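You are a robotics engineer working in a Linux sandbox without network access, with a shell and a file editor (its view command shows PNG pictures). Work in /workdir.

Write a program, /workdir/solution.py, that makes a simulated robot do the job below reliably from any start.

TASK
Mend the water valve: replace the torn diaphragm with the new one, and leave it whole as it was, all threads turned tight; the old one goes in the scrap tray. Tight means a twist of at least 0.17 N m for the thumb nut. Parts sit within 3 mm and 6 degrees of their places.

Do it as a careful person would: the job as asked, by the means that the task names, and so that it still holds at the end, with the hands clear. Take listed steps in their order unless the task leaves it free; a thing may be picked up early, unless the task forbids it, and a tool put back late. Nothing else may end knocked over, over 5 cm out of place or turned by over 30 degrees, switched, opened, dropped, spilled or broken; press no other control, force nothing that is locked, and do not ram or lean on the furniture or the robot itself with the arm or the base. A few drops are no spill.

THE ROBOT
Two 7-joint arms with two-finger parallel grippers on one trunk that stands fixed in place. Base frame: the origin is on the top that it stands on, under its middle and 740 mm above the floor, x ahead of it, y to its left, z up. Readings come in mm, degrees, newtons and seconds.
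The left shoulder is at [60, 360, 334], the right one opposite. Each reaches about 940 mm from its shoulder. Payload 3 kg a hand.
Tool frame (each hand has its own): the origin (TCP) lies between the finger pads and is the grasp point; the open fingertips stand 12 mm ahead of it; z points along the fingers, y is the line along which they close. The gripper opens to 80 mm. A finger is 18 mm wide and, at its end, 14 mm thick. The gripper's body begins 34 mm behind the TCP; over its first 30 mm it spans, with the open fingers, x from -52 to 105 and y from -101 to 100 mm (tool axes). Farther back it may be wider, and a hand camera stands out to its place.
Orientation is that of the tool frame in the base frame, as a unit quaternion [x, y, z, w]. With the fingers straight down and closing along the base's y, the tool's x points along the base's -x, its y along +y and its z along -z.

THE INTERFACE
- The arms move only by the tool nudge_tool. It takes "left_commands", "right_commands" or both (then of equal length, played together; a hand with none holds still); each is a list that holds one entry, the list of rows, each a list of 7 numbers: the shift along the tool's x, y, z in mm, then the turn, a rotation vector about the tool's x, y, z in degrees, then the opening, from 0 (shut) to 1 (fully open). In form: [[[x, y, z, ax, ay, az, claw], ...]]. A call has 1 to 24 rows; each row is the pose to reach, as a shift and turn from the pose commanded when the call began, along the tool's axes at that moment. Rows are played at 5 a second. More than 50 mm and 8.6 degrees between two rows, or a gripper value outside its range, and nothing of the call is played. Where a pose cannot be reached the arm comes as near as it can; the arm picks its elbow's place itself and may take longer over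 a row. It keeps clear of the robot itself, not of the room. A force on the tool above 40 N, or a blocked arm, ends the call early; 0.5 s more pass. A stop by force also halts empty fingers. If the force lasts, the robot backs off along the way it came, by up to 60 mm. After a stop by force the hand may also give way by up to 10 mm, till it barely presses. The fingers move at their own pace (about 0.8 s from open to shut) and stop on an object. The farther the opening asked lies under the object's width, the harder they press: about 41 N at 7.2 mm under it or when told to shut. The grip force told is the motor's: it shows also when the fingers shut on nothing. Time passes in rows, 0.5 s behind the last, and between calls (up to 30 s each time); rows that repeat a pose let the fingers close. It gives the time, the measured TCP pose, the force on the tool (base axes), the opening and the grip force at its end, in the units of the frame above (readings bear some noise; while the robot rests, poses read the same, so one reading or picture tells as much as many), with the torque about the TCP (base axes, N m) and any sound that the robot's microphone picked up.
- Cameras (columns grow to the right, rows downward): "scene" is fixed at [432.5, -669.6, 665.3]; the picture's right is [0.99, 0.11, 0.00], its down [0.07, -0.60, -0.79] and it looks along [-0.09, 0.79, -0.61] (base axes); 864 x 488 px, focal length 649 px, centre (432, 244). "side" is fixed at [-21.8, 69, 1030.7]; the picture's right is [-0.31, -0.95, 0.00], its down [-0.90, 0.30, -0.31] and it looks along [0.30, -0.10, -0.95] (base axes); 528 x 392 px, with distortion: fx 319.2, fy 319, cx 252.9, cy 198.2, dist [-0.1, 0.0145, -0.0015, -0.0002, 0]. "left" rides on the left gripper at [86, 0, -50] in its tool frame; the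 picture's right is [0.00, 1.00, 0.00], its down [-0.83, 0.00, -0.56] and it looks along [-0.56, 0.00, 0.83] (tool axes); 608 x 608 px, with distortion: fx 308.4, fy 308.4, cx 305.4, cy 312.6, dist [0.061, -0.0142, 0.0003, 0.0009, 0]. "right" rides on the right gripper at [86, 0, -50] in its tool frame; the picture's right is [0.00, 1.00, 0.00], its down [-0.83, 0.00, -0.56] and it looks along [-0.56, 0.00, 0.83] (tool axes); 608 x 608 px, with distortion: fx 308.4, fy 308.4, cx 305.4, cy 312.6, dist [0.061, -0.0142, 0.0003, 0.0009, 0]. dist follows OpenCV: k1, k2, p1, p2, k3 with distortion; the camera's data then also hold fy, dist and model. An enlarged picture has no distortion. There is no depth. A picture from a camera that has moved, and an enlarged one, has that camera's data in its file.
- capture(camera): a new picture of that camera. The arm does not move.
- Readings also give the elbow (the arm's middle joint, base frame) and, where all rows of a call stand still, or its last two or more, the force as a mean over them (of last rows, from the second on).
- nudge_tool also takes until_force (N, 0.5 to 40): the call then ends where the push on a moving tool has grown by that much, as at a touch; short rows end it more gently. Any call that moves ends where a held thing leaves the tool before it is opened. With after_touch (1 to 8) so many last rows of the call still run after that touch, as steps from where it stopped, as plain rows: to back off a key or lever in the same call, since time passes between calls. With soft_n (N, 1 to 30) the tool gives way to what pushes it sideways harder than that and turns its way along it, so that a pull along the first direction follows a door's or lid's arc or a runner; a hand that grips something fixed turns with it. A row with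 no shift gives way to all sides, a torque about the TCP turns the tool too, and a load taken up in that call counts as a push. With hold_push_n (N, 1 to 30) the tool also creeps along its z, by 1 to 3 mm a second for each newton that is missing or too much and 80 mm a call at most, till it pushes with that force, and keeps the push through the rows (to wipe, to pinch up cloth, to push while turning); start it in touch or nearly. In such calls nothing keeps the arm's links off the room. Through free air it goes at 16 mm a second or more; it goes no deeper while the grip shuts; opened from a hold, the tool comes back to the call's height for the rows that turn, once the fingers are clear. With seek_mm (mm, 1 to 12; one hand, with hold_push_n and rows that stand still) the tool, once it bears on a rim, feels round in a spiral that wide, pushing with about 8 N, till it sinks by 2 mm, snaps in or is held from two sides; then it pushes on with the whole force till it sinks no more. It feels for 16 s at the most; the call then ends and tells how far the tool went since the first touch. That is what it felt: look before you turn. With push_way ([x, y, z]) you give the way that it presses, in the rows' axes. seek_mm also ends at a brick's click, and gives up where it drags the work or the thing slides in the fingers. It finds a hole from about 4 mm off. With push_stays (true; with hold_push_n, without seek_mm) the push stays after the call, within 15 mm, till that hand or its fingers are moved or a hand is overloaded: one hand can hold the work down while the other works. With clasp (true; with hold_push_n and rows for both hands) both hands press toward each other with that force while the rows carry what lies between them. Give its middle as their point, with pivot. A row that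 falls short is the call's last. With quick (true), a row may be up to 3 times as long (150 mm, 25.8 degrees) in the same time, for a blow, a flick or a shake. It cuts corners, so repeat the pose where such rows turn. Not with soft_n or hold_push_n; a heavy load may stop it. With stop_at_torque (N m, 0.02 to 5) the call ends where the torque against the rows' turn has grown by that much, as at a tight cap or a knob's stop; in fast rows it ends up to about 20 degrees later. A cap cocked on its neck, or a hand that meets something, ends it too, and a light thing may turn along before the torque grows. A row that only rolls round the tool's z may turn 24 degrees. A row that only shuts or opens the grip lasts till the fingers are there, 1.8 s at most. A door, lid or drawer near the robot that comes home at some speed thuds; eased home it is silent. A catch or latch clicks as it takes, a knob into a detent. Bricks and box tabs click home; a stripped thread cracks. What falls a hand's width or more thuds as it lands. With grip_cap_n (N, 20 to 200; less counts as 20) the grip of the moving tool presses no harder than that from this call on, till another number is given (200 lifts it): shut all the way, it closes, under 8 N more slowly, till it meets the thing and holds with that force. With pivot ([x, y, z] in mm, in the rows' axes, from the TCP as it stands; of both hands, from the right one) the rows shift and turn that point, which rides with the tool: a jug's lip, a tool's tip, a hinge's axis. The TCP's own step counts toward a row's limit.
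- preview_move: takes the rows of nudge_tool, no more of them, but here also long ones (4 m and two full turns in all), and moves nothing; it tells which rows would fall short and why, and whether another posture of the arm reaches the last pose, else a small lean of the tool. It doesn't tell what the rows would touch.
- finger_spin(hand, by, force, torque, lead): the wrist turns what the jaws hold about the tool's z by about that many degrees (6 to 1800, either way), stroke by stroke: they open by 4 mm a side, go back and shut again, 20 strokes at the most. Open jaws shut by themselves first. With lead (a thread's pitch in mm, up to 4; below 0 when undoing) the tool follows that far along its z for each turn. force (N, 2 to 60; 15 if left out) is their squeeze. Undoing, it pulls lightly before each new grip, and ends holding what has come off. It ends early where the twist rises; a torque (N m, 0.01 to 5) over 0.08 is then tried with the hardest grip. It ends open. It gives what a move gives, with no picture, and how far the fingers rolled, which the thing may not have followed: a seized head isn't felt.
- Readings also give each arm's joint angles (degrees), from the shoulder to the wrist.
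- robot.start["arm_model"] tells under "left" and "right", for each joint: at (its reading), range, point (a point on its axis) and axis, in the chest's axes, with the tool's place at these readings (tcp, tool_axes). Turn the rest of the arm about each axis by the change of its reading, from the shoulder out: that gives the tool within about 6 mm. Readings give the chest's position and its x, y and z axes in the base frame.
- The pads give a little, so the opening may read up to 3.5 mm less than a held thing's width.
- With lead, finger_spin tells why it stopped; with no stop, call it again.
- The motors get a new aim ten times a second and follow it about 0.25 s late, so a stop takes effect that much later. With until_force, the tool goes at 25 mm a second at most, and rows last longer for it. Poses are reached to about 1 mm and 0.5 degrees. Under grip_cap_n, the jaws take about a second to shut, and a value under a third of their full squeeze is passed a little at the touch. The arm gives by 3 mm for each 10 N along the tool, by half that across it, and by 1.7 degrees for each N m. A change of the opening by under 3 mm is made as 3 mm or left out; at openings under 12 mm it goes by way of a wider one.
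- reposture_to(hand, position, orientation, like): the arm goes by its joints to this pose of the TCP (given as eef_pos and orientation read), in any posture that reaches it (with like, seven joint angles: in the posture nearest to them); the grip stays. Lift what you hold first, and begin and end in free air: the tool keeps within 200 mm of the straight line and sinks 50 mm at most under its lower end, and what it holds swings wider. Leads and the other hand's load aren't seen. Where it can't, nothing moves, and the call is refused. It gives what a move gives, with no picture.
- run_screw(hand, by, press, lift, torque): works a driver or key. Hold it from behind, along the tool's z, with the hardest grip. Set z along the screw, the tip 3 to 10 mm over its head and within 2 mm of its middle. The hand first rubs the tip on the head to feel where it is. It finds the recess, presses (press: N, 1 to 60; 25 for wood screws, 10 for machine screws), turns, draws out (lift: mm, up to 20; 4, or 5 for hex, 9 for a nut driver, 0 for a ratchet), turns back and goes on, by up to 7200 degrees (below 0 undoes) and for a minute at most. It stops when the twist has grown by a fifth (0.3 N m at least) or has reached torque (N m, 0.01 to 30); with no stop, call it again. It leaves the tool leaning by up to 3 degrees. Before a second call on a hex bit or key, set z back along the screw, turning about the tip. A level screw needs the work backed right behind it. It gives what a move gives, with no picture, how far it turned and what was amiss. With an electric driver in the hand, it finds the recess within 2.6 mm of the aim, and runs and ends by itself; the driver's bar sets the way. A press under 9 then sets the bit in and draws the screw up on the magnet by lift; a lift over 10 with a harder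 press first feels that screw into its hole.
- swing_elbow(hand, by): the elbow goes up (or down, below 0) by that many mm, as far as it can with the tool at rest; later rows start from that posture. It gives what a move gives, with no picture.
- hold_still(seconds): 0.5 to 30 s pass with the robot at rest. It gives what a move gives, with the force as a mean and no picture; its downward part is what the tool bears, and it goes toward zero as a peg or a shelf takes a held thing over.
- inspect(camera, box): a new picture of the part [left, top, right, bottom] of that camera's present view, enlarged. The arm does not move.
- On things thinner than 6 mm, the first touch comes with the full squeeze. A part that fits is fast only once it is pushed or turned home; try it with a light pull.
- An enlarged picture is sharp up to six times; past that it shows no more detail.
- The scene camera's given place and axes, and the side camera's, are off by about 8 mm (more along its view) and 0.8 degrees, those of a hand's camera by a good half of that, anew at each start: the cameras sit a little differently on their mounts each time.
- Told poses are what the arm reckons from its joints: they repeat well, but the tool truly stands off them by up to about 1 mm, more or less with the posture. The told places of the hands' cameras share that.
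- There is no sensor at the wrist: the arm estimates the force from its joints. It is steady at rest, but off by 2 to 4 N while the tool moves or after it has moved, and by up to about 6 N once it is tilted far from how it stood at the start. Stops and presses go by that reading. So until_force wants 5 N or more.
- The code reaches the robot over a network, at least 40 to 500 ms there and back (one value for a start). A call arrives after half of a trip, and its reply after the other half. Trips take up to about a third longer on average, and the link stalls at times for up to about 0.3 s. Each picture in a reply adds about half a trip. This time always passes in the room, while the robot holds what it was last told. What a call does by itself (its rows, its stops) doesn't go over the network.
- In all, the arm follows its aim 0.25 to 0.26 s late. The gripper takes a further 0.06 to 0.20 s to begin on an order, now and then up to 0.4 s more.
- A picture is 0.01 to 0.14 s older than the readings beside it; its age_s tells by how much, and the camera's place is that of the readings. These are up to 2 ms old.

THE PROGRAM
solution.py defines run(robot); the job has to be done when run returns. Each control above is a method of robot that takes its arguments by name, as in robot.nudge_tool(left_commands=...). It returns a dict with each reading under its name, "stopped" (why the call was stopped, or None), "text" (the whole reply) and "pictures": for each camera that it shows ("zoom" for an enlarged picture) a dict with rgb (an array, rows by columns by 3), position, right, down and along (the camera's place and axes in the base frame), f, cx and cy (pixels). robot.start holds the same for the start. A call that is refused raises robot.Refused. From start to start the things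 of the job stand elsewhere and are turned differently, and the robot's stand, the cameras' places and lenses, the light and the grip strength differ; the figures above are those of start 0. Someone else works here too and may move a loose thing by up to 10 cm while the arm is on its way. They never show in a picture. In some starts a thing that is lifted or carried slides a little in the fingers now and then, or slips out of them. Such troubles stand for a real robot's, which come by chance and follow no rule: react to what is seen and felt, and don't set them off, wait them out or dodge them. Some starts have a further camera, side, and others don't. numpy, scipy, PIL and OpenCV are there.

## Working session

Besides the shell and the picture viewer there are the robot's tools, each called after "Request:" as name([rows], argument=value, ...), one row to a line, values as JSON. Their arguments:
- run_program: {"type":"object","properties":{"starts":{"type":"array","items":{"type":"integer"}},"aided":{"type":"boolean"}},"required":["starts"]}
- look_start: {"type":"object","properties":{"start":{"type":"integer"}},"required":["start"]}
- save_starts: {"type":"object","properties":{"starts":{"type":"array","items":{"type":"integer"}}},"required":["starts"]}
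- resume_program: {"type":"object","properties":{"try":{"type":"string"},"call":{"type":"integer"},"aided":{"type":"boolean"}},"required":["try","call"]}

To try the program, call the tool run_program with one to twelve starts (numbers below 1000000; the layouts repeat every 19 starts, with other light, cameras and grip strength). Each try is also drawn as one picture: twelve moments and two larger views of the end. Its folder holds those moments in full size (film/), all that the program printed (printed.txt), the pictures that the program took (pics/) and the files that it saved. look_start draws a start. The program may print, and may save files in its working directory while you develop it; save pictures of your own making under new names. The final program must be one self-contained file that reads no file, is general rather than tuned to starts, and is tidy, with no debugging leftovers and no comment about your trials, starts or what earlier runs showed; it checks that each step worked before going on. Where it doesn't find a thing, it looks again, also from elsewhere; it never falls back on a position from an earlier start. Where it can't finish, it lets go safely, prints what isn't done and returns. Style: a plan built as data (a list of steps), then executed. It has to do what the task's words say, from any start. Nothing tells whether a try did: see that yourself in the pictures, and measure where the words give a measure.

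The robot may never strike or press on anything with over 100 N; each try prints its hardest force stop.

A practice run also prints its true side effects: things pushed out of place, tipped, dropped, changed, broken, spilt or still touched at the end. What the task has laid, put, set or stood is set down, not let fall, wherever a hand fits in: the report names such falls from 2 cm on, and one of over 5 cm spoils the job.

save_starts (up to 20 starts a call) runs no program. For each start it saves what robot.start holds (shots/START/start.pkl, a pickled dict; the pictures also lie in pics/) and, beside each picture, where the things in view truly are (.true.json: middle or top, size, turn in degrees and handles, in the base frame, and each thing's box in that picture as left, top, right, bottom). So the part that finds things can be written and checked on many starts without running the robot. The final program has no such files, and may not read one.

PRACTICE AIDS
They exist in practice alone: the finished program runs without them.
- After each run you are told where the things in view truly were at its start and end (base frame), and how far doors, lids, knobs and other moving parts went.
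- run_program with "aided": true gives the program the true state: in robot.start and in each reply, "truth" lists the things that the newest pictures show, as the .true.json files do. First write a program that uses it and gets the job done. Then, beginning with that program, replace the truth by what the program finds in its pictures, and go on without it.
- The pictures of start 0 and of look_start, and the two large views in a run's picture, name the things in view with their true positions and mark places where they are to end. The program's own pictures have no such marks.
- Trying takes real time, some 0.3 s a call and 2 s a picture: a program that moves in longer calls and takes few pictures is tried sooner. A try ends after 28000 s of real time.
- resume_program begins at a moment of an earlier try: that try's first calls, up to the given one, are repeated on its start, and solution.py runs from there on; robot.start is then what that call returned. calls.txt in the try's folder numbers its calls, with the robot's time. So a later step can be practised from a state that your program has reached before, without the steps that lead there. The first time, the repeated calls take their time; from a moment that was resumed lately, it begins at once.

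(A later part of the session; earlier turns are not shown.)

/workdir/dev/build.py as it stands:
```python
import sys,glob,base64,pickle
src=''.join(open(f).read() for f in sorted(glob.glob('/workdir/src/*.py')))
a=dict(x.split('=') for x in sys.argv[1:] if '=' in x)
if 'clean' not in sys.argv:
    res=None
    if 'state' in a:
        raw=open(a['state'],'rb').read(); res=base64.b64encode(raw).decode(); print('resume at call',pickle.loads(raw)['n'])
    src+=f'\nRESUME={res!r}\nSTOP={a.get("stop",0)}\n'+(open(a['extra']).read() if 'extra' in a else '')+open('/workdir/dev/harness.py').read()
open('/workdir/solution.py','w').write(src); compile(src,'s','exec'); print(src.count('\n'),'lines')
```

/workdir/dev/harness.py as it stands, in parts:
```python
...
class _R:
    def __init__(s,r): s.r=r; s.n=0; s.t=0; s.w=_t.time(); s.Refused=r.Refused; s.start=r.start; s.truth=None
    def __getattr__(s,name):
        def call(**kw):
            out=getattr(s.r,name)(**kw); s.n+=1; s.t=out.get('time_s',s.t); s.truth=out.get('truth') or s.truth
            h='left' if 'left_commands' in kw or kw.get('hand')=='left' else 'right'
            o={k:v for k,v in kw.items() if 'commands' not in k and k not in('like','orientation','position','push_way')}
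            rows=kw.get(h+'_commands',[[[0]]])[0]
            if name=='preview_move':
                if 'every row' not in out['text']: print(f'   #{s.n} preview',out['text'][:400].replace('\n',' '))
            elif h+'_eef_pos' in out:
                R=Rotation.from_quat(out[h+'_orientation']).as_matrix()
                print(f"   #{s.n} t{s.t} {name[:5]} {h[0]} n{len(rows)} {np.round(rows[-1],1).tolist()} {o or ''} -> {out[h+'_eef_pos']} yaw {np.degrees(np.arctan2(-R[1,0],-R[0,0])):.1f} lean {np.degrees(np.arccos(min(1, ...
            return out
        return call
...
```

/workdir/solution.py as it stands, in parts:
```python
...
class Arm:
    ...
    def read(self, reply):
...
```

Request:
run_program(starts=[38,39,21,23,24,25,47,31,34,35,55,56], aided=true)

```text
start 38: the program ran to its end; ended at 842 s after 509 calls; force stops 0; side effects: none; picture: runs/016_start38/film.png
truly, at the start (base frame, mm): new diaphragm middle [151.0, 239.0, 8.0], turned 88.0 degrees; push plate middle [230.0, 49.0, 70.0], turned -90.0 degrees; valve cover middle [230.0, 49.0, 65.0], turned -90.0 degrees; thumb nut middle [230.0, 101.0, 67.0], turned -90.0 degrees; thumb nut middle [230.0, -3.0, 66.0], turned -90.0 degrees; cal scrap top [247.0, -142.0, 4.0], turned -85.0 degrees; leaflet middle [501.0, 68.0, 133.0], turned -79.0 degrees
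truly, at the end (base frame, mm): new diaphragm middle [151.0, 239.0, 8.0], turned 88.0 degrees; push plate middle [229.0, 51.0, 70.0], turned -90.0 degrees; valve cover middle [229.0, 51.0, 65.0], turned -90.0 degrees; thumb nut middle [232.0, 204.0, 14.0], turned -136.0 degrees; thumb nut middle [327.0, -1.0, 14.0], turned 45.0 degrees; cal scrap top [247.0, -142.0, 4.0], turned -85.0 degrees

start 39: the program ran to its end; ended at 1252 s after 610 calls; force stops 0; side effects: none; picture: runs/016_start39/film.png
truly, at the start (base frame, mm): new diaphragm middle [113.0, 212.0, 8.0], turned -49.0 degrees; push plate middle [280.0, 99.0, 70.0], turned -90.0 degrees; valve cover middle [280.0, 99.0, 65.0], turned -90.0 degrees; thumb nut middle [280.0, 151.0, 67.0], turned -90.0 degrees; thumb nut middle [280.0, 47.0, 66.0], turned -90.0 degrees; cal scrap top [220.0, -168.0, 4.0], turned -115.0 degrees; leaflet middle [589.0, 102.0, 133.0], turned -73.0 degrees; water valve body middle [280.0, 100.0, 35.0], turned -90.0 degrees
truly, at the end (base frame, mm): new diaphragm middle [280.0, 99.0, 50.0], turned 25.0 degrees; push plate middle [280.0, 98.0, 70.0], turned -90.0 degrees; valve cover middle [280.0, 98.0, 65.0], turned -91.0 degrees; thumb nut middle [280.0, 150.0, 67.0], turned 157.0 degrees; thumb nut middle [280.0, 46.0, 66.0], turned 89.0 degrees; torn diaphragm middle [221.0, -168.0, 12.0], turned -85.0 degrees; cal scrap top [220.0, -168.0, 4.0], turned -115.0 degrees

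start 21: the program ran to its end; ended at 1400 s after 764 calls; force stops 0; side effects: cal new is still touched; picture: runs/016_start21/film.png
truly, at the start (base frame, mm): new diaphragm middle [233.0, 245.0, 8.0], turned -116.0 degrees; valve cover middle [280.0, 49.0, 65.0], turned -90.0 degrees; thumb nut middle [280.0, 101.0, 67.0], turned -90.0 degrees; thumb nut middle [280.0, -3.0, 66.0], turned -90.0 degrees; cal scrap top [239.0, -185.0, 4.0], turned -77.0 degrees; leaflet middle [592.0, -71.0, 133.0], turned -81.0 degrees; water valve body middle [280.0, 50.0, 35.0], turned -90.0 degrees; scrap tray middle [239.0, -185.0, 11.0], turned -77.0 degrees
truly, at the end (base frame, mm): new diaphragm middle [118.0, -729.0, 337.0], turned -123.0 degrees; push plate middle [161.0, 71.0, 24.0], turned 142.0 degrees; valve cover middle [400.0, -11.0, 19.0], turned -89.0 degrees; thumb nut middle [281.0, 181.0, 14.0], turned -153.0 degrees; thumb nut middle [304.0, -84.0, 14.0], turned -78.0 degrees; torn diaphragm middle [240.0, -185.0, 12.0], turned -92.0 degrees; cal scrap top [239.0, -185.0, 4.0], turned -77.0 degrees

start 23: the program ran to its end; ended at 1503 s after 724 calls; force stops 0; side effects: none; picture: runs/016_start23/film.png
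truly, at the start (base frame, mm): new diaphragm middle [289.0, 294.0, 8.0], turned -56.0 degrees; push plate middle [280.0, 99.0, 70.0], turned -90.0 degrees; valve cover middle [280.0, 99.0, 65.0], turned -90.0 degrees; thumb nut middle [280.0, 151.0, 67.0], turned -90.0 degrees; thumb nut middle [280.0, 47.0, 66.0], turned -90.0 degrees; cal scrap top [168.0, -157.0, 4.0], turned -89.0 degrees; leaflet middle [507.0, 222.0, 133.0], turned -93.0 degrees; water valve body middle [280.0, 100.0, 35.0], turned -90.0 degrees
truly, at the end (base frame, mm): new diaphragm middle [280.0, 98.0, 50.0], turned -2.0 degrees; push plate middle [279.0, 97.0, 70.0], turned -83.0 degrees; valve cover middle [280.0, 98.0, 65.0], turned -90.0 degrees; thumb nut middle [280.0, 150.0, 67.0], turned -111.0 degrees; thumb nut middle [280.0, 47.0, 66.0], turned -155.0 degrees; torn diaphragm middle [169.0, -157.0, 12.0], turned -61.0 degrees; cal scrap top [168.0, -157.0, 4.0], turned -89.0 degrees

start 24: the program ran to its end; ended at 931 s after 626 calls; force stops 0; side effects: none; picture: runs/016_start24/film.png
truly, at the start (base frame, mm): new diaphragm middle [135.0, 194.0, 8.0], turned -103.0 degrees; push plate middle [230.0, 49.0, 70.0], turned -90.0 degrees; valve cover middle [230.0, 49.0, 65.0], turned -90.0 degrees; thumb nut middle [230.0, 101.0, 67.0], turned -90.0 degrees; thumb nut middle [230.0, -3.0, 66.0], turned -90.0 degrees; cal scrap top [321.0, -196.0, 4.0], turned -117.0 degrees; leaflet middle [406.0, 162.0, 133.0], turned -89.0 degrees; scrap tray middle [321.0, -196.0, 11.0], turned -117.0 degrees; water valve body middle [230.0, 50.0, 35.0], turned -90.0 degrees
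truly, at the end (base frame, mm): new diaphragm middle [135.0, 194.0, 8.0], turned -103.0 degrees; push plate middle [230.0, 52.0, 70.0], turned -90.0 degrees; valve cover middle [284.0, -48.0, 29.0], turned -132.0 degrees; thumb nut middle [424.0, -192.0, 14.0], turned 180.0 degrees; thumb nut middle [219.0, 180.0, 14.0], turned -129.0 degrees; torn diaphragm middle [230.0, 51.0, 50.0], turned -90.0 degrees; cal scrap top [317.0, -195.0, 4.0], turned -115.0 degrees

start 25: the program ran to its end; ended at 702 s after 324 calls; force stops 0; side effects: none; picture: runs/016_start25/film.png
truly, at the start (base frame, mm): new diaphragm middle [377.0, 75.0, 8.0], turned 13.0 degrees; push plate middle [280.0, -101.0, 70.0], turned -90.0 degrees; valve cover middle [280.0, -101.0, 65.0], turned -90.0 degrees; thumb nut middle [280.0, -49.0, 67.0], turned -90.0 degrees; thumb nut middle [280.0, -153.0, 66.0], turned -90.0 degrees; cal scrap top [347.0, -333.0, 4.0], turned -87.0 degrees; leaflet middle [627.0, -137.0, 133.0], turned -92.0 degrees; scrap tray middle [347.0, -333.0, 11.0], turned -87.0 degrees; water valve body middle [280.0, -100.0, 35.0], turned -90.0 degrees
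truly, at the end (base frame, mm): new diaphragm middle [377.0, 75.0, 8.0], turned 13.0 degrees; push plate middle [280.0, -99.0, 70.0], turned -90.0 degrees; valve cover middle [280.0, -99.0, 65.0], turned -90.0 degrees; thumb nut middle [172.0, 12.0, 14.0], turned 71.0 degrees; thumb nut middle [280.0, -240.0, 14.0], turned 148.0 degrees; cal scrap top [347.0, -333.0, 4.0], turned -87.0 degrees

start 47: the program ran to its end; ended at 1100 s after 633 calls; force stops 0; side effects: none; picture: runs/016_start47/film.png
truly, at the start (base frame, mm): new diaphragm middle [114.0, 102.0, 8.0], turned 137.0 degrees; push plate middle [280.0, -1.0, 70.0], turned -90.0 degrees; valve cover middle [280.0, -1.0, 65.0], turned -90.0 degrees; thumb nut middle [280.0, 51.0, 67.0], turned -90.0 degrees; thumb nut middle [280.0, -53.0, 66.0], turned -90.0 degrees; cal scrap top [180.0, -189.0, 4.0], turned -112.0 degrees; leaflet middle [541.0, 8.0, 133.0], turned -77.0 degrees
truly, at the end (base frame, mm): new diaphragm middle [114.0, 102.0, 8.0], turned 137.0 degrees; push plate middle [352.0, 132.0, 24.0], turned 90.0 degrees; valve cover middle [388.0, -131.0, 19.0], turned -90.0 degrees; thumb nut middle [280.0, 131.0, 14.0], turned -135.0 degrees; thumb nut middle [304.0, -156.0, 14.0], turned 77.0 degrees; torn diaphragm middle [199.0, -164.0, 12.0], turned -84.0 degrees; cal scrap top [180.0, -189.0, 4.0], turned -112.0 degrees

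start 31: the program ran to its end; ended at 425 s after 161 calls; force stops 0; side effects: none; picture: runs/016_start31/film.png
truly, at the start (base frame, mm): new diaphragm middle [304.0, 180.0, 8.0], turned 120.0 degrees; push plate middle [280.0, -51.0, 70.0], turned -90.0 degrees; valve cover middle [280.0, -51.0, 65.0], turned -90.0 degrees; thumb nut middle [280.0, 1.0, 67.0], turned -90.0 degrees; thumb nut middle [280.0, -103.0, 66.0], turned -90.0 degrees; cal scrap top [213.0, -289.0, 4.0], turned -104.0 degrees; leaflet middle [516.0, -167.0, 133.0], turned -109.0 degrees; water valve body middle [280.0, -50.0, 35.0], turned -90.0 degrees
truly, at the end (base frame, mm): new diaphragm middle [304.0, 180.0, 8.0], turned 120.0 degrees; push plate middle [280.0, -49.0, 70.0], turned -90.0 degrees; valve cover middle [280.0, -49.0, 65.0], turned -90.0 degrees; thumb nut middle [280.0, 3.0, 66.0], turned -90.0 degrees; thumb nut middle [252.0, -93.0, 22.0], turned 157.0 degrees; cal scrap top [213.0, -289.0, 4.0], turned -104.0 degrees

start 34: the program ran to its end; ended at 326 s after 130 calls; force stops 0; side effects: none; picture: runs/016_start34/film.png
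truly, at the start (base frame, mm): new diaphragm middle [359.0, 115.0, 8.0], turned 126.0 degrees; push plate middle [280.0, -51.0, 70.0], turned -90.0 degrees; valve cover middle [280.0, -51.0, 65.0], turned -90.0 degrees; thumb nut middle [280.0, 1.0, 67.0], turned -90.0 degrees; thumb nut middle [280.0, -103.0, 66.0], turned -90.0 degrees; cal scrap top [331.0, -261.0, 4.0], turned -77.0 degrees; leaflet middle [554.0, -113.0, 133.0], turned -85.0 degrees; scrap tray middle [331.0, -261.0, 11.0], turned -77.0 degrees
truly, at the end (base frame, mm): new diaphragm middle [359.0, 115.0, 8.0], turned 126.0 degrees; push plate middle [280.0, -51.0, 70.0], turned -90.0 degrees; valve cover middle [280.0, -51.0, 65.0], turned -90.0 degrees; thumb nut middle [280.0, 1.0, 67.0], turned -90.0 degrees; thumb nut middle [188.0, -13.0, 11.0], turned -137.0 degrees; cal scrap top [331.0, -261.0, 4.0], turned -77.0 degrees

start 35: the program ran to its end; ended at 1102 s after 574 calls; force stops 0; side effects: none; picture: runs/016_start35/film.png
truly, at the start (base frame, mm): new diaphragm middle [271.0, 179.0, 8.0], turned -108.0 degrees; push plate middle [280.0, -1.0, 70.0], turned -90.0 degrees; valve cover middle [280.0, -1.0, 65.0], turned -90.0 degrees; thumb nut middle [280.0, 51.0, 67.0], turned -90.0 degrees; thumb nut middle [280.0, -53.0, 66.0], turned -90.0 degrees; cal scrap top [378.0, -268.0, 4.0], turned -106.0 degrees; leaflet middle [590.0, 104.0, 133.0], turned -97.0 degrees; scrap tray middle [378.0, -268.0, 11.0], turned -106.0 degrees; water valve body middle [280.0, 0.0, 35.0], turned -90.0 degrees
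truly, at the end (base frame, mm): new diaphragm middle [271.0, 179.0, 8.0], turned -108.0 degrees; push plate middle [280.0, -1.0, 70.0], turned -90.0 degrees; valve cover middle [280.0, -1.0, 65.0], turned -90.0 degrees; thumb nut middle [280.0, 51.0, 67.0], turned -90.0 degrees; thumb nut middle [291.0, -162.0, 11.0], turned -138.0 degrees; cal scrap top [378.0, -268.0, 4.0], turned -106.0 degrees

start 55: the program ran to its end; ended at 1005 s after 517 calls; force stops 0; side effects: none; picture: runs/016_start55/film.png
truly, at the start (base frame, mm): new diaphragm middle [103.0, -23.0, 8.0], turned 102.0 degrees; push plate middle [280.0, -51.0, 70.0], turned -90.0 degrees; valve cover middle [280.0, -51.0, 65.0], turned -90.0 degrees; thumb nut middle [280.0, 1.0, 67.0], turned -90.0 degrees; thumb nut middle [280.0, -103.0, 66.0], turned -90.0 degrees; cal scrap top [376.0, -255.0, 4.0], turned -74.0 degrees; leaflet middle [466.0, 61.0, 133.0], turned -86.0 degrees; scrap tray middle [376.0, -255.0, 11.0], turned -74.0 degrees
truly, at the end (base frame, mm): new diaphragm middle [103.0, -23.0, 8.0], turned 102.0 degrees; push plate middle [280.0, -51.0, 70.0], turned -90.0 degrees; valve cover middle [280.0, -51.0, 65.0], turned -90.0 degrees; thumb nut middle [89.0, -191.0, 12.0], turned -46.0 degrees; thumb nut middle [219.0, -204.0, 14.0], turned -150.0 degrees; cal scrap top [376.0, -255.0, 4.0], turned -74.0 degrees

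start 56: the program ran to its end; ended at 2436 s after 1170 calls; force stops 0; side effects: none; picture: runs/016_start56/film.png
truly, at the start (base frame, mm): new diaphragm middle [241.0, 277.0, 8.0], turned 133.0 degrees; valve cover middle [280.0, -1.0, 65.0], turned -90.0 degrees; thumb nut middle [280.0, 51.0, 67.0], turned -90.0 degrees; thumb nut middle [280.0, -53.0, 66.0], turned -90.0 degrees; cal scrap top [235.0, -288.0, 4.0], turned -84.0 degrees; leaflet middle [483.0, -76.0, 133.0], turned -99.0 degrees; scrap tray middle [235.0, -288.0, 11.0], turned -84.0 degrees
truly, at the end (base frame, mm): new diaphragm middle [279.0, -2.0, 50.0], turned 138.0 degrees; push plate middle [279.0, -2.0, 70.0], turned -36.0 degrees; valve cover middle [279.0, -1.0, 65.0], turned -91.0 degrees; thumb nut middle [280.0, 51.0, 67.0], turned -118.0 degrees; thumb nut middle [280.0, -53.0, 66.0], turned -125.0 degrees; torn diaphragm middle [219.0, -291.0, 12.0], turned -168.0 degrees; cal scrap top [236.0, -293.0, 4.0], turned -86.0 degrees
```

```bash
cd /workdir && python - <<'E'
s=open('dev/harness.py').read()
i=s.index("    def drop(s,kw):"); j=s.index("    def __getattr__")
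s=s[:i]+s[j:]
s=s.replace("            drop=name=='nudge_tool' and s.drop(kw)\n","").replace("out=drop or getattr","out=getattr")
s=s.replace("; s.rng=np.random.default_rng(SEED+int(abs(sum(r.start['left_eef_pos']))*10))","")
open('dev/harness.py','w').write(s)
s=open('dev/build.py').read()
i=s.index("SEED="); j=s.index("STOP=")
open('dev/build.py','w').write(s[:i]+s[j:])
E
python dev/build.py clean; grep -ciE 'inject|DROPS' solution.py dev/harness.py dev/build.py
for s in 38 21 24 25 47 31 34 35 55; do dev/ev 016 $s 150 | grep -v '^END' | awk '/^SCAN/{n++; if(n>2){last=$0; next}} !/^SCAN/{if(n>2) print "  ..(" n " scans) " last; n=0} {print}'; done
```

```text
1624 lines
solution.py:0
dev/harness.py:0
dev/build.py:0
--- 016_start38
INJECT first nut 1 of 11
set aside first nut: the first nut slipped out of the fingers
SCAN first nut|[98, 101, 104]|[253, 2, 20]|130| -> [230 0 74] tilt 1 merit 0.73 truth ([230, 0, 73], 1) (64s)
SCAN first nut|[107, 110, 113]|[230, 0, 74]|25| -> [230 -0 73] tilt 1 merit 0.76 truth ([230, 0, 73], 1) (65s)
INJECT second nut 9 of 19
set aside second nut: the second nut slipped out of the fingers
SCAN second nut|[186, 189, 192]|[231, 149, 20]|130| -> [216 113 18] tilt 90 merit 0.66 truth ([216, 113, 18], 89) (30s)
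SCAN second nut|[195, 198, 201]|[216, 113, 18]|25| -> [216 113 18] tilt 90 merit 0.62 truth ([216, 113, 18], 89) (37s)
  ..(4 scans) SCAN second nut|[240, 243, 246]|[206, 187, 12]|25| -> [206 186 12] tilt 90 merit 0.73 truth ([206, 186, 12], 90) (43s)
set aside second nut: the second nut does not stand upright yet
set aside second nut: the second nut does not stand upright yet
set aside second nut: the second nut does not stand upright yet
set aside second nut: the second nut does not stand upright yet
set aside second nut: the second nut does not stand upright yet
SCAN second nut|[]|[231, 205, 20]|130| -> [231 205 14] tilt 0 merit 00 truth ([234, 203, 11], 75) (22s)
SCAN second nut|[]|[330, 200, 20]|130| -> [330 200 14] tilt 0 merit 00 truth ([234, 203, 11], 75) (16s)
  ..(3 scans) SCAN second nut|[443]|[130, 200, 20]|130| -> [234 203 11] tilt 75 merit 0.76 truth ([234, 203, 11], 75) (29s)
set aside second nut: the second nut does not stand upright yet
Stopped: there is no room to grip the cover 
--- 016_start21
INJECT first nut 10 of 13
set aside first nut: the first nut slipped out of the fingers
SCAN first nut|[104, 107, 110]|[304, -85, 20]|130| -> [302 -72 14] tilt 0 merit 0.85 truth ([301, -71, 14], 0) (32s)
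INJECT cover 8 of 14
set aside cover: the cover slipped out of the fingers
SCAN cover|[196, 199, 202]|[387, 50, 20]|130| -> [345 56 41] tilt 47 merit 0.86 truth ([346, 56, 40], 47) (49s)
INJECT push plate 23 of 24
set aside push plate: the push plate slipped out of the fingers
SCAN push plate|[243, 246, 249]|[191, 90, 20]|130| -> [158 75 23] tilt 0 merit 0.81 truth ([158, 75, 24], 0) (16s)
INJECT new diaphragm 14 of 24
fit new diaphragm: the new diaphragm slipped out of the fingers
SCAN new diaphragm|[329, 332, 335]|[253, 155, 20]|130| -> [237 235 8] tilt 180 merit 0.86 truth ([237, 236, 8], 180) (54s)
SCAN new diaphragm|[363, 368, 372]|[224, 240, 20]|130| -> [193 239 9] tilt 180 merit 0.91 truth ([193, 239, 8], 180) (47s)
fit new diaphragm: the new diaphragm does not stand upright yet
SCAN new diaphragm|[397, 401, 405]|[189, 238, 20]|130| -> [157 234 8] tilt 179 merit 0.83 truth ([157, 234, 8], 180) (52s)
fit new diaphragm: the new diaphragm does not stand upright yet
SCAN new diaphragm|[432, 436, 440]|[189, 240, 20]|130| -> [162 243 9] tilt 180 merit 0.82 truth ([161, 243, 8], 180) (53s)
fit new diaphragm: the new diaphragm does not stand upright yet
SCAN new diaphragm|[469, 473, 478]|[201, 252, 20]|130| -> [167 255 9] tilt 179 merit 0.77 truth ([166, 256, 8], 180) (44s)
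fit new diaphragm: the new diaphragm does not stand upright yet
SCAN new diaphragm|[505, 509, 513]|[188, 252, 20]|130| -> [155 253 8] tilt 180 merit 0.73 truth ([155, 253, 8], 180) (45s)
SCAN new diaphragm|[519, 522, 526]|[155, 253, 8]|25| -> [155 253 9] tilt 180 merit 0.54 truth ([155, 253, 8], 180) (44s)
  ..(3 scans) SCAN new diaphragm|[529, 532]|[130, 200, 20]|130| -> [155 253 9] tilt 180 merit 0.88 truth ([155, 253, 8], 180) (27s)
fit new diaphragm: the new diaphragm does not stand upright yet
SCAN new diaphragm|[567, 571, 575]|[177, 226, 20]|130| -> [147 223 11] tilt 155 merit 0.85 truth ([146, 223, 10], 156) (31s)
fit new diaphragm: the new diaphragm does not stand upright yet
SCAN new diaphragm|[610, 613, 618]|[238, 253, 20]|130| -> [225 256 9] tilt 179 merit 0.83 truth ([224, 257, 8], 180) (28s)
fit new diaphragm: the new diaphragm does not stand upright yet
SCAN new diaphragm|[642, 646, 651]|[212, 253, 20]|130| -> [181 258 10] tilt 156 merit 0.86 truth ([181, 259, 10], 156) (31s)
fit new diaphragm: the new diaphragm does not stand upright yet
SCAN new diaphragm|[677, 681, 685]|[189, 252, 20]|130| -> [169 250 8] tilt 180 merit 0.83 truth ([168, 250, 8], 180) (34s)
fit new diaphragm: the new diaphragm does not stand upright yet
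Stopped: there is no free place for the new diaphragm 
set aside new diaphragm: there is no free place for the new diaphragm
--- 016_start24
INJECT second nut 13 of 14
set aside second nut: the second nut slipped out of the fingers
SCAN second nut|[157]|[231, 241, 20]|130| -> [189 281 17] tilt 179 merit 0.83 truth ([188, 282, 14], 180) (22s)
set aside second nut: the second nut slipped out of the fingers
SCAN second nut|[203, 206, 211]|[237, 248, 20]|130| -> [210 259 15] tilt 180 merit 0.72 truth ([209, 260, 14], 180) (45s)
SCAN second nut|[216, 220, 223]|[210, 259, 15]|25| -> [210 260 14] tilt 179 merit 0.57 truth ([209, 260, 14], 180) (39s)
  ..(3 scans) SCAN second nut|[450, 453, 456]|[412, -176, 20]|130| -> [ 417 -179 12] tilt 90 merit 0.83 truth ([417, -179, 12], 90) (51s)
set aside second nut: the second nut does not stand upright yet
SCAN second nut|[479, 482, 485]|[417, -180, 20]|130| -> [ 406 -187 12] tilt 90 merit 0.77 truth ([406, -187, 12], 90) (49s)
set aside second nut: the second nut does not stand upright yet
SCAN second nut|[513, 516, 519]|[411, -188, 20]|130| -> [ 405 -187 11] tilt 90 merit 0.76 truth ([404, -189, 12], 90) (47s)
set aside second nut: the second nut does not stand upright yet
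set aside second nut: the second nut does not stand upright yet
SCAN second nut|[559, 562, 565]|[420, -190, 20]|130| -> [ 426 -191 14] tilt 0 merit 0.92 truth ([424, -192, 14], 0) (16s)
INJECT cover 13 of 24
set aside cover: the cover slipped out of the fingers
SCAN cover|[592, 595, 598]|[299, 19, 20]|130| -> [286 -50 30] tilt 115 merit 0.78 truth ([285, -51, 29], 115) (47s)
Stopped: there is no free place for the cover 
set aside cover: there is no free place for the cover
--- 016_start25
INJECT second nut 15 of 24
set aside second nut: the second nut slipped out of the fingers
SCAN second nut|[144, 147, 150]|[281, 10, 20]|130| -> [181 38 11] tilt 93 merit 0.70 truth ([181, 38, 12], 90) (57s)
SCAN second nut|[159, 162, 165]|[181, 38, 11]|25| -> [181 38 11] tilt 90 merit 0.78 truth ([181, 38, 12], 90) (62s)
  ..(3 scans) SCAN second nut|[191, 194, 197]|[193, 30, 20]|130| -> [179 21 11] tilt 74 merit 0.85 truth ([179, 21, 11], 75) (32s)
set aside second nut: the second nut does not stand upright yet
Stopped: there is no free place for the second nut 
SCAN second nut|[222, 225, 228]|[179, 16, 20]|130| -> [175 11 12] tilt 90 merit 0.74 truth ([175, 11, 12], 90) (33s)
SCAN second nut|[231, 234, 237]|[175, 11, 12]|25| -> [175 11 12] tilt 90 merit 0.64 truth ([175, 11, 12], 90) (36s)
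set aside second nut: the second nut does not stand upright yet
SCAN second nut|[259, 262, 265]|[191, 28, 20]|130| -> [187 20 12] tilt 90 merit 0.81 truth ([187, 20, 12], 90) (27s)
set aside second nut: the second nut does not stand upright yet
SCAN second nut|[284, 287, 290]|[181, 19, 20]|130| -> [176 15 11] tilt 75 merit 0.79 truth ([176, 15, 11], 75) (50s)
set aside second nut: the second nut does not stand upright yet
SCAN second nut|[313, 316, 319]|[170, 7, 20]|130| -> [172 12 14] tilt 0 merit 0.80 truth ([172, 12, 14], 0) (18s)
--- 016_start47
INJECT first nut 18 of 24
set aside first nut: the first nut slipped out of the fingers
SCAN first nut|[102, 105, 108]|[279, -108, 20]|130| -> [ 278 -131 11] tilt 75 merit 0.74 truth ([278, -131, 11], 75) (50s)
SCAN first nut|[111, 114, 117]|[278, -131, 11]|25| -> [ 277 -131 11] tilt 75 merit 0.78 truth ([278, -131, 11], 75) (55s)
set aside first nut: the first nut does not stand upright yet
SCAN first nut|[157, 160, 163]|[306, -147, 20]|130| -> [ 306 -154 11] tilt 75 merit 0.81 truth ([307, -153, 11], 75) (45s)
set aside first nut: the first nut does not stand upright yet
INJECT cover 11 of 15
set aside cover: the cover slipped out of the fingers
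SCAN cover|[252, 255, 258]|[389, -131, 20]|130| -> [ 377 -113 18] tilt 0 merit 0.83 truth ([377, -113, 19], 0) (17s)
INJECT torn diaphragm 15 of 19
scrap torn diaphragm: the torn diaphragm slipped out of the fingers
SCAN torn diaphragm|[]|[178, -189, 20]|130| -> [ 178 -189 8] tilt 0 merit 00 truth ([199, -164, 12], 0) (11s)
SCAN torn diaphragm|[]|[130, -200, 20]|130| -> [ 130 -200 8] tilt 0 merit 00 truth ([199, -164, 12], 0) (10s)
  ..(23 scans) SCAN torn diaphragm|[622, 625, 628]|[538, 265, 37]|25| -> [561 293 31] tilt 102 merit 0.49 truth None (28s)
Stopped: the torn diaphragm was not found 
--- 016_start31
INJECT first nut 9 of 17
set aside first nut: the first nut slipped out of the fingers
SCAN first nut|[105, 108, 111]|[277, -152, 20]|130| -> [253 -93 22] tilt 179 merit 0.71 truth ([252, -93, 22], 179) (64s)
SCAN first nut|[114, 117, 120]|[253, -93, 22]|25| -> [253 -93 23] tilt 179 merit 0.50 truth ([252, -93, 22], 179) (50s)
  ..(6 scans) SCAN first nut|[151, 154, 157]|[254, -94, 21]|25| -> [253 -93 22] tilt 179 merit 0.58 truth ([252, -93, 22], 179) (49s)
Stopped: there is no room to grip the first nut 
--- 016_start34
INJECT first nut 7 of 10
set aside first nut: the first nut slipped out of the fingers
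SCAN first nut|[105, 108, 111]|[184, -108, 20]|130| -> [187 -13 11] tilt 75 merit 0.89 truth ([188, -13, 11], 75) (67s)
Stopped: there is no free place for the first nut 
set aside first nut: there is no free place for the first nut
--- 016_start35
INJECT first nut 10 of 24
set aside first nut: the first nut slipped out of the fingers
SCAN first nut|[103, 106, 109]|[281, -81, 20]|130| -> [321 -72 24] tilt 162 merit 0.71 truth ([320, -71, 24], 161) (29s)
SCAN first nut|[112, 115, 118]|[321, -72, 24]|25| -> [321 -72 24] tilt 162 merit 0.57 truth ([320, -71, 24], 161) (63s)
  ..(3 scans) SCAN first nut|[143, 146, 149]|[384, -64, 20]|130| -> [389 -58 14] tilt 180 merit 0.80 truth ([387, -59, 16], 168) (58s)
set aside first nut: the first nut does not stand upright yet
SCAN first nut|[175, 178, 181]|[381, -53, 20]|130| -> [399 -64 10] tilt 75 merit 0.85 truth ([398, -63, 11], 75) (35s)
set aside first nut: the first nut does not stand upright yet
SCAN first nut|[204, 207, 210]|[370, -81, 20]|130| -> [362 -70 11] tilt 91 merit 0.79 truth ([361, -69, 12], 90) (30s)
set aside first nut: the first nut does not stand upright yet
set aside first nut: the first nut does not stand upright yet
SCAN first nut|[251, 254, 257]|[419, -101, 20]|130| -> [422 -97 11] tilt 75 merit 0.77 truth ([421, -96, 11], 75) (31s)
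set aside first nut: the first nut does not stand upright yet
SCAN first nut|[]|[287, -166, 20]|130| -> [ 287 -166 14] tilt 0 merit 00 truth ([291, -162, 11], 75) (14s)
SCAN first nut|[]|[330, -200, 20]|130| -> [ 330 -200 14] tilt 0 merit 00 truth ([291, -162, 11], 75) (14s)
  ..(20 scans) SCAN first nut|[563, 566, 569]|[600, 294, 98]|25| -> [575 276 82] tilt 102 merit 0.17 truth ([280, 51, 67], 0) (34s)
Stopped: the first nut was not found 
--- 016_start55
INJECT first nut 6 of 24
set aside first nut: the first nut slipped out of the fingers
SCAN first nut|[105, 108, 111]|[278, -117, 20]|130| -> [ 268 -173 14] tilt 180 merit 0.81 truth ([267, -173, 14], 180) (72s)
SCAN first nut|[134, 137, 140]|[238, -194, 20]|130| -> [ 252 -203 12] tilt 74 merit 0.69 truth ([252, -203, 11], 75) (54s)
  ..(3 scans) SCAN first nut|[145, 148, 151]|[252, -203, 12]|25| -> [ 252 -203 11] tilt 75 merit 0.68 truth ([252, -203, 11], 75) (42s)
set aside first nut: the first nut does not stand upright yet
INJECT second nut 7 of 24
set aside second nut: the second nut slipped out of the fingers
SCAN second nut|[222, 225, 228]|[282, 27, 20]|130| -> [308 1 18] tilt 75 merit 0.71 truth ([308, 1, 18], 75) (32s)
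SCAN second nut|[231, 234, 237]|[308, 1, 18]|25| -> [308 1 18] tilt 75 merit 0.69 truth ([308, 1, 18], 75) (36s)
  ..(4 scans) SCAN second nut|[271, 274, 277]|[143, -166, 10]|25| -> [ 143 -166 11] tilt 75 merit 0.70 truth ([143, -166, 11], 75) (35s)
set aside second nut: the second nut does not stand upright yet
SCAN second nut|[313, 317, 321]|[103, -177, 20]|130| -> [ 98 -181 12] tilt 90 merit 0.72 truth ([98, -180, 12], 90) (42s)
SCAN second nut|[324, 327, 330]|[98, -181, 12]|25| -> [ 98 -180 11] tilt 90 merit 0.72 truth ([98, -180, 12], 90) (46s)
set aside second nut: the second nut does not stand upright yet
SCAN second nut|[372, 376, 379]|[89, -187, 20]|130| -> [ 84 -190 11] tilt 90 merit 0.73 truth ([84, -190, 12], 90) (65s)
SCAN second nut|[382, 386, 390]|[84, -190, 11]|25| -> [ 84 -190 12] tilt 90 merit 0.78 truth ([84, -190, 12], 90) (48s)
set aside second nut: the second nut does not stand upright yet
set aside second nut: the second nut does not stand upright yet
SCAN second nut|[450, 454, 458]|[101, -187, 20]|130| -> [ 96 -190 12] tilt 89 merit 0.73 truth ([95, -189, 12], 90) (52s)
SCAN second nut|[462, 465]|[96, -190, 12]|25| -> [ 96 -190 12] tilt 90 merit 0.82 truth ([95, -189, 12], 90) (27s)
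set aside second nut: the second nut does not stand upright yet
set aside second nut: the second nut does not stand upright yet
Stopped: there is no free place for the second nut 
set aside second nut: there is no free place for the second nut
```

```bash
cd /workdir && cat > dev/pv <<'E'
#!/bin/bash
# calls from..to, previews summed up
dev/lb $1 $2 $3 260 | sed -E 's/ F \[[^]]*\]//; s/ n[0-9]+ \[[^]]*\]//; s/\{.hand.: .(left|right).\} //' | awk '/preview/{k=$0; sub(/.*preview \(row [0-9]+: /,"",k); sub(/; short by[^;]*/,"",k); k=substr(k,1,70); c[k]++; next} {for(k in c) print "   [" c[k] "x " k "]"; delete c; print} END{for(k in c) print "   [" c[k] "x " k "]"}' | cut -c1-${4:-150}
E
chmod +x dev/pv; dev/pv 016_start34 111 131; echo; dev/pv 016_start38 455 510
```

```text
 see#111 first nut: [184.83 -21.24 -0.04] [ 0. -0. -0.] moved [ 0.66 86.35 -0.04] sup 0.26 view 1.00
 see#111 first nut: [ 278.9 -103.07 57.38] [-0.83 -1.43 0.36] moved [-0.69 -0.12 -0.99] sup 0.04 view 1.00
SCAN first nut|[105 108 111]|[184.0 -108.0 20.0]|130| -> [187. -13. 11.] tilt 75
 #113 l -> [181.9 -21.5 199.3] yaw -58.6 lean 0.7 w 10.8 q [45 -14 29 155 12 38 5]
 #114 l -> [183.8 -10.6 54.7] yaw -45.4 lean 0.3 w 10.8 q [43 14 22 155 -25 13 44]
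 see#115 first nut: [188.13 0.7 7.19] [75.05 -1.07 -0.79] moved [ 0.56 -0.23 -0.32] sup 0.85 view 0.99
 #116 l -> [183.5 -10.2 53.8] yaw -45.4 lean 0.3 w 38.1 q [43 15 22 155 -26 12 45]
 #117 l -> [184.3 -10.8 43.6] yaw -44.9 lean 0.3 w 38.1 q [46 17 19 154 -28 11 47]
 #118 l {'until_force': 10} -> [183.8 -11.3 13.1] yaw -45.0 lean 0.3 w 38.1 q [54 23 10 152 -36 6 54]
 #119 l -> [183.9 -11.1 13.1] yaw -44.9 lean 0.3 w 31.8 q [54 23 9 152 -36 6 54]
 #120 l {'until_force': 15} -> [183.4 -11.4 53.3] yaw -44.9 lean 0.3 w 31.8 q [45 15 21 155 -26 12 46]
 see#121 first nut: [187.37 0.55 47.28] [74.9 -0.47 -0.32] moved [-0.26 0.15 -0.1 ] sup 0.76 view 0.97
Stopped: there is no free place for the first nut. Not done: set aside first nut; unscrew second nut; set aside second nut; set aside cover; set aside
== STEP 7 set aside first nut call 121 t 297.0 wall 567
 see#122 first nut: [187.32 0.62 47.39] [75.56 -0.91 -0.66] moved [-0.05 0.07 0.11] sup 0.80 view 0.96
set aside first nut: there is no free place for the first nut
== STEP 8 free fingers call 122 t 297.0 wall 579
 #123 l -> [183.3 -11.5 53.2] yaw -44.9 lean 0.3 w 31.8 q [45 15 21 155 -26 12 46]
 #124 l {'until_force': 6} -> [183.8 -11.4 15.6] yaw -44.9 lean 0.3 w 31.8 q [54 22 10 152 -35 7 53]
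 #125 l -> [183.7 -11.5 15.6] yaw -45.0 lean 0.3 w 42.7 q [54 22 10 152 -35 7 53]
 #126 l -> [183.5 -11.0 55.8] yaw -44.9 lean 0.2 w 42.7 q [44 14 22 156 -26 12 45]
== STEP 9 withdraw call 126 t 314.1 wall 596
 #128 l -> [278.7 -0.2 345.2] yaw -103.6 lean 0.3 w 42.7 q [43 -23 15 140 6 62 -50]
 #129 repos l -> [449.9 410.2 344.9] yaw -37.5 lean 0.3 w 42.7 q [-6 -28 -1 145 0 63 -44] 
 #130 repos l -> [119.7 730 345.2] yaw 35.7 lean 0.1 w 42.7 q [-81 -32 0 148 0 64 -45] 
END call 130 t 325.5 wall 606

 see#455 second nut: [220.44 201.14 6.11] [-59.18 52.72 -69.92] moved [ 0.25 -0.56 -1.28] sup 0.63 view 1.00
 #456 r -> [263.5 206.7 55.5] yaw -172.7 lean 26.3 w 36.1 q [38 44 29 103 2 51 -126]
 #457 r -> [257.8 205.1 44.8] yaw -173.1 lean 26.0 w 36.1 q [39 45 29 105 2 48 -126]
 #458 r {'until_force': 10} -> [245.0 203.9 17.6] yaw -173.2 lean 26.3 w 36.1 q [40 48 28 105 2 46 -125]
 #459 r -> [244.9 204.2 18.6] yaw -173.2 lean 26.3 w 36.1 q [40 48 28 105 2 46 -125]
 #460 r -> [244.7 204.4 18.1] yaw -172.8 lean 26.3 w 36.1 q [40 48 28 104 1 46 -125]
 #461 r -> [244.7 204.5 18.1] yaw -172.8 lean 26.3 w 22.6 q [40 48 28 104 1 46 -125]
 #462 r {'until_force': 15} -> [244.1 204.5 58.2] yaw -172.8 lean 26.3 w 22.6 q [38 43 30 106 2 49 -125]
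 see#463 second nut: [220.81 201.45 46.44] [-59.14 53.04 -70.05] moved [0.96 0.31 0.24] sup 0.52 view 0.95
 see#463 second nut: [221.15 202.17 46.87] [-59.5 54.94 -70.37] moved [1.31 1.03 0.67] sup 0.52 view 0.96
 #465 r -> [235.3 208.1 75.0] yaw 61.4 lean 48.2 w 22.6 q [53 65 28 61 -12 106 19]
 #466 r {'until_force': 6} -> [234.7 207.7 26.8] yaw 61.1 lean 48.4 w 22.6 q [54 71 27 58 -13 103 18] row 22  the force on the tool change
 #467 r -> [234.7 207.8 26.8] yaw 61.0 lean 48.9 w 33.8 q [55 71 27 56 -13 104 18]
 #468 r -> [249.6 232.7 53.6] yaw 61.1 lean 48.7 w 33.8 q [63 83 22 26 -10 120 14]
 see#469 second nut: [231.63 204.52 -0.06] [ -0. 0.01 149.66] moved [-0.41 0.85 -0.06] sup 0.63 view 1.00
== STEP 9 set aside cover call 469 t 822.7 wall 1749
   [36x the arm would meet the other arm; another posture of the arm reaches t]
Stopped: there is no room to grip the cover. Not done: set aside cover; set aside push plate; scrap torn diaphragm; fit new diaphragm; fit push plate;
== STEP 10 free fingers call 505 t 822.7 wall 1778
== STEP 11 withdraw call 505 t 822.7 wall 1778
   [1x the arm would meet the other arm; another posture of the arm reaches t]
 #507 r -> [250 232.9 90.1] yaw 61.0 lean 48.9 w 33.8 q [62 76 21 35 -8 119 15] right hand out of reach approached as far as the arm can: row 2 (row 2
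 #508 repos r -> [450.4 -410.5 345.0] yaw 37.6 lean 0.1 w 33.8 q [-6 -28 -1 145 -1 63 -44] 
 #509 repos r -> [119.7 -730.5 345.1] yaw -35.7 lean 0.2 w 33.8 q [-81 -31 0 147 0 64 -45] 
END call 509 t 842.3 wall 1786
```

```bash
cd /workdir && for s in 26 32 36 37; do dev/ev 015 $s 150 | grep -v 'END\|mended\|tight'; done; for r in 006 007 008 009 010; do dev/ev $r '*' 150 2>/dev/null| grep -E '^---|slipped|not where' | tr '\n' ' ' | cut -c1-900; echo; done
```

```text
--- 015_start26
set aside first nut: the first nut slipped out of the fingers
SCAN first nut|[103, 106, 109]|[280, -180, 20]|130| -> [ 279 -182 14] tilt 0 merit 0.82 truth ([279, -181, 14], 0) (17s)
--- 015_start32
fit first nut: the first nut does not sit in its place
fit first nut: the first nut does not sit in its place
fit second nut: the second nut is not where it was
SCAN second nut|[506, 509, 512]|[280, 84, 20]|130| -> [368 86 15] tilt 180 merit 0.84 truth ([368, 86, 14], 180) (26s)
fit second nut: the second nut slipped out of the fingers
SCAN second nut|[533, 536, 539]|[345, 125, 20]|130| -> [264 149 11] tilt 76 merit 0.81 truth ([264, 148, 11], 76) (31s)
--- 015_start36
fit cover: the cover slipped out of the fingers
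SCAN cover|[298, 301, 304]|[160, -132, 20]|130| -> [ 158 -133 18] tilt 0 merit 0.76 truth ([157, -134, 19], 0) (16s)
SCAN scrap tray|[549, 552, 555]|[377, -255, 20]|130| -> [ 378 -255 11] tilt 0 merit 0.84 truth ([376, -256, 11], 0) (13s)
--- 015_start37
fit second nut: the second nut is not where it was
SCAN second nut|[421, 424, 427]|[280, 132, 20]|130| -> [359 192 11] tilt 75 merit 0.86 truth ([358, 193, 11], 75) (29s)
SCAN second nut|[447, 450, 453]|[360, 192, 20]|130| -> [364 192 14] tilt 0 merit 0.93 truth ([364, 192, 14], 0) (17s)
--- 006_start2 

--- 007_start2 

--- 008_start2 --- 008_start5 

--- 009_start1 --- 009_start12 --- 009_start13 --- 009_start17 --- 009_start4 --- 009_start6 

--- 010_start10 fit cover: the cover slipped out of the fingers --- 010_start17 set aside cover: the cover slipped out of the fingers --- 010_start2 set aside cover: the cover slipped out of the fingers --- 010_start4 --- 010_start5 --- 010_start6 set aside first nut: the first nut slipped out of the fingers 
```

```bash
cd /workdir && for r in 010_start10 010_start17 010_start2 010_start6 015_start26 015_start36; do echo "-- $r"; n=$(grep -B1 -m1 'slipped out' runs/$r/printed.txt | grep -oE '#[0-9]+' | head -1 | tr -d '#'); dev/lb $r $((n-4)) $n 230 | grep -v 'see#\|STEP' | sed -E 's/ F \[[^]]*\] q \[[^]]*\]//' | cut -c1-170 | tail -4; grep -A60 -m1 'slipped out' runs/$r/printed.txt | grep -m1 SCAN | cut -c1-170; done; grep -l 'slipped out' runs/01[1-6]*/printed.txt | while read f; do awk -v f=$f '/INJECT/{i=NR} /slipped out|not where it was/{ if (NR-i>4) print f ": " $0}' $f; done | sed 's/runs.//; s/.printed.txt//'
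```

```text
-- 010_start10
 #420 r n16 [-124.4 -3.0 -77.7 1.1 -0.1 -0.1 0.0] -> [175.9 36.8 138.8] yaw -15.1 lean 0.3 w 0.0 row 7  the held thing left the tool;
fit cover: the cover slipped out of the fingers
Stopped: the cover was not found. Not done: fit cover; fit first nut; tighten first nut; fit second nut; tighten second nut; clear hands.
END call 420 t 593.4 wall 1010
-- 010_start17
 #150 l n16 [121.1 -69.1 69.0 -0.9 -0.1 0 0.0] -> [159.8 -120.7 112.8] yaw 0.9 lean 0.0 w 0.0 row 13  the held thing left the tool;
set aside cover: the cover slipped out of the fingers
Stopped: the cover was not found. Not done: set aside cover; set aside push plate; scrap torn diaphragm; fit new diaphragm; fit push plate; fit cover; fit first nut; tigh
END call 150 t 301.9 wall 566
-- 010_start2
 #143 r n17 [-119.0 -33.0 68.5 1.0 0 -0.1 0.0] -> [217.3 71.4 138.9] yaw 180.0 lean 3.0 w 0.0 row 7  the held thing left the tool;
set aside cover: the cover slipped out of the fingers
Stopped: the cover was not found. Not done: set aside cover; set aside push plate; scrap torn diaphragm; fit new diaphragm; fit push plate; fit cover; fit first nut; tigh
END call 143 t 308.4 wall 622
-- 010_start6
 #83 l n14 [45.2 -80 48.9 1.0 -0.8 59.7 0.0] -> [274.1 -177.4 106.2] yaw -1.3 lean 1.2 w 0.0 row 4  the held thing left the tool;
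set aside first nut: the first nut slipped out of the fingers
Stopped: the first nut was not found. Not done: set aside first nut; unscrew second nut; set aside second nut; set aside cover; set aside push plate; scrap torn diaphragm
END call 83 t 175.4 wall 311
-- 015_start26
 #96 l n24 [49.4 -47.5 -14.7 0.8 0.8 179.5 0.0] -> [277.7 -172.1 106.3] yaw -135.0 lean 1.3 w 22.4
 #97 l n4 [-4.8 7.7 26.8 -1.0 -0.2 15.7 0.0] -> [279.4 -180.9 79.1] yaw -150.8 lean 0.2 w 0.0 row 4  the held thing left the tool;
set aside first nut: the first nut slipped out of the fingers
SCAN first nut|[103, 106, 109]|[280.0, -180.0, 20.0]|130| -> [ 279. -182.   14.] tilt 0 merit 0.82 truth ([279.0, -181.0, 14.0], 0) (17s)
-- 015_start36
 #290 l n1 [-0.4 0.4 0 0.4 -0.1 -0.1 0.4] -> [160 -132.5 34.8] yaw -179.8 lean 0.5 w 32.0
 #291 l n1 [0 0 0 0 0 0 0.0] -> [160 -132.5 34.8] yaw -179.8 lean 0.4 w 21.6
 #292 l n17 [0.1 -0.2 -40 0 0 0 0.0] {'until_force': 15} -> [160.2 -132.6 61.0] yaw -179.8 lean 0.3 w 0.0 row 11  the held thing left the tool;
fit cover: the cover slipped out of the fingers
SCAN cover|[298, 301, 304]|[160.0, -132.0, 20.0]|130| -> [ 158. -133.   18.] tilt 0 merit 0.76 truth ([157.0, -134.0, 19.0], 0) (16s)
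014_start2: fit new diaphragm: the new diaphragm is not where it was
015_start26: set aside first nut: the first nut slipped out of the fingers
015_start32: fit second nut: the second nut is not where it was
015_start32: fit second nut: the second nut slipped out of the fingers
015_start36: fit cover: the cover slipped out of the fingers
016_start23: set aside first nut: the first nut is not where it was
016_start24: set aside second nut: the second nut slipped out of the fingers
016_start39: set aside first nut: the first nut is not where it was
016_start56: fit new diaphragm: the new diaphragm slipped out of the fingers
016_start56: fit first nut: the first nut is not where it was
```

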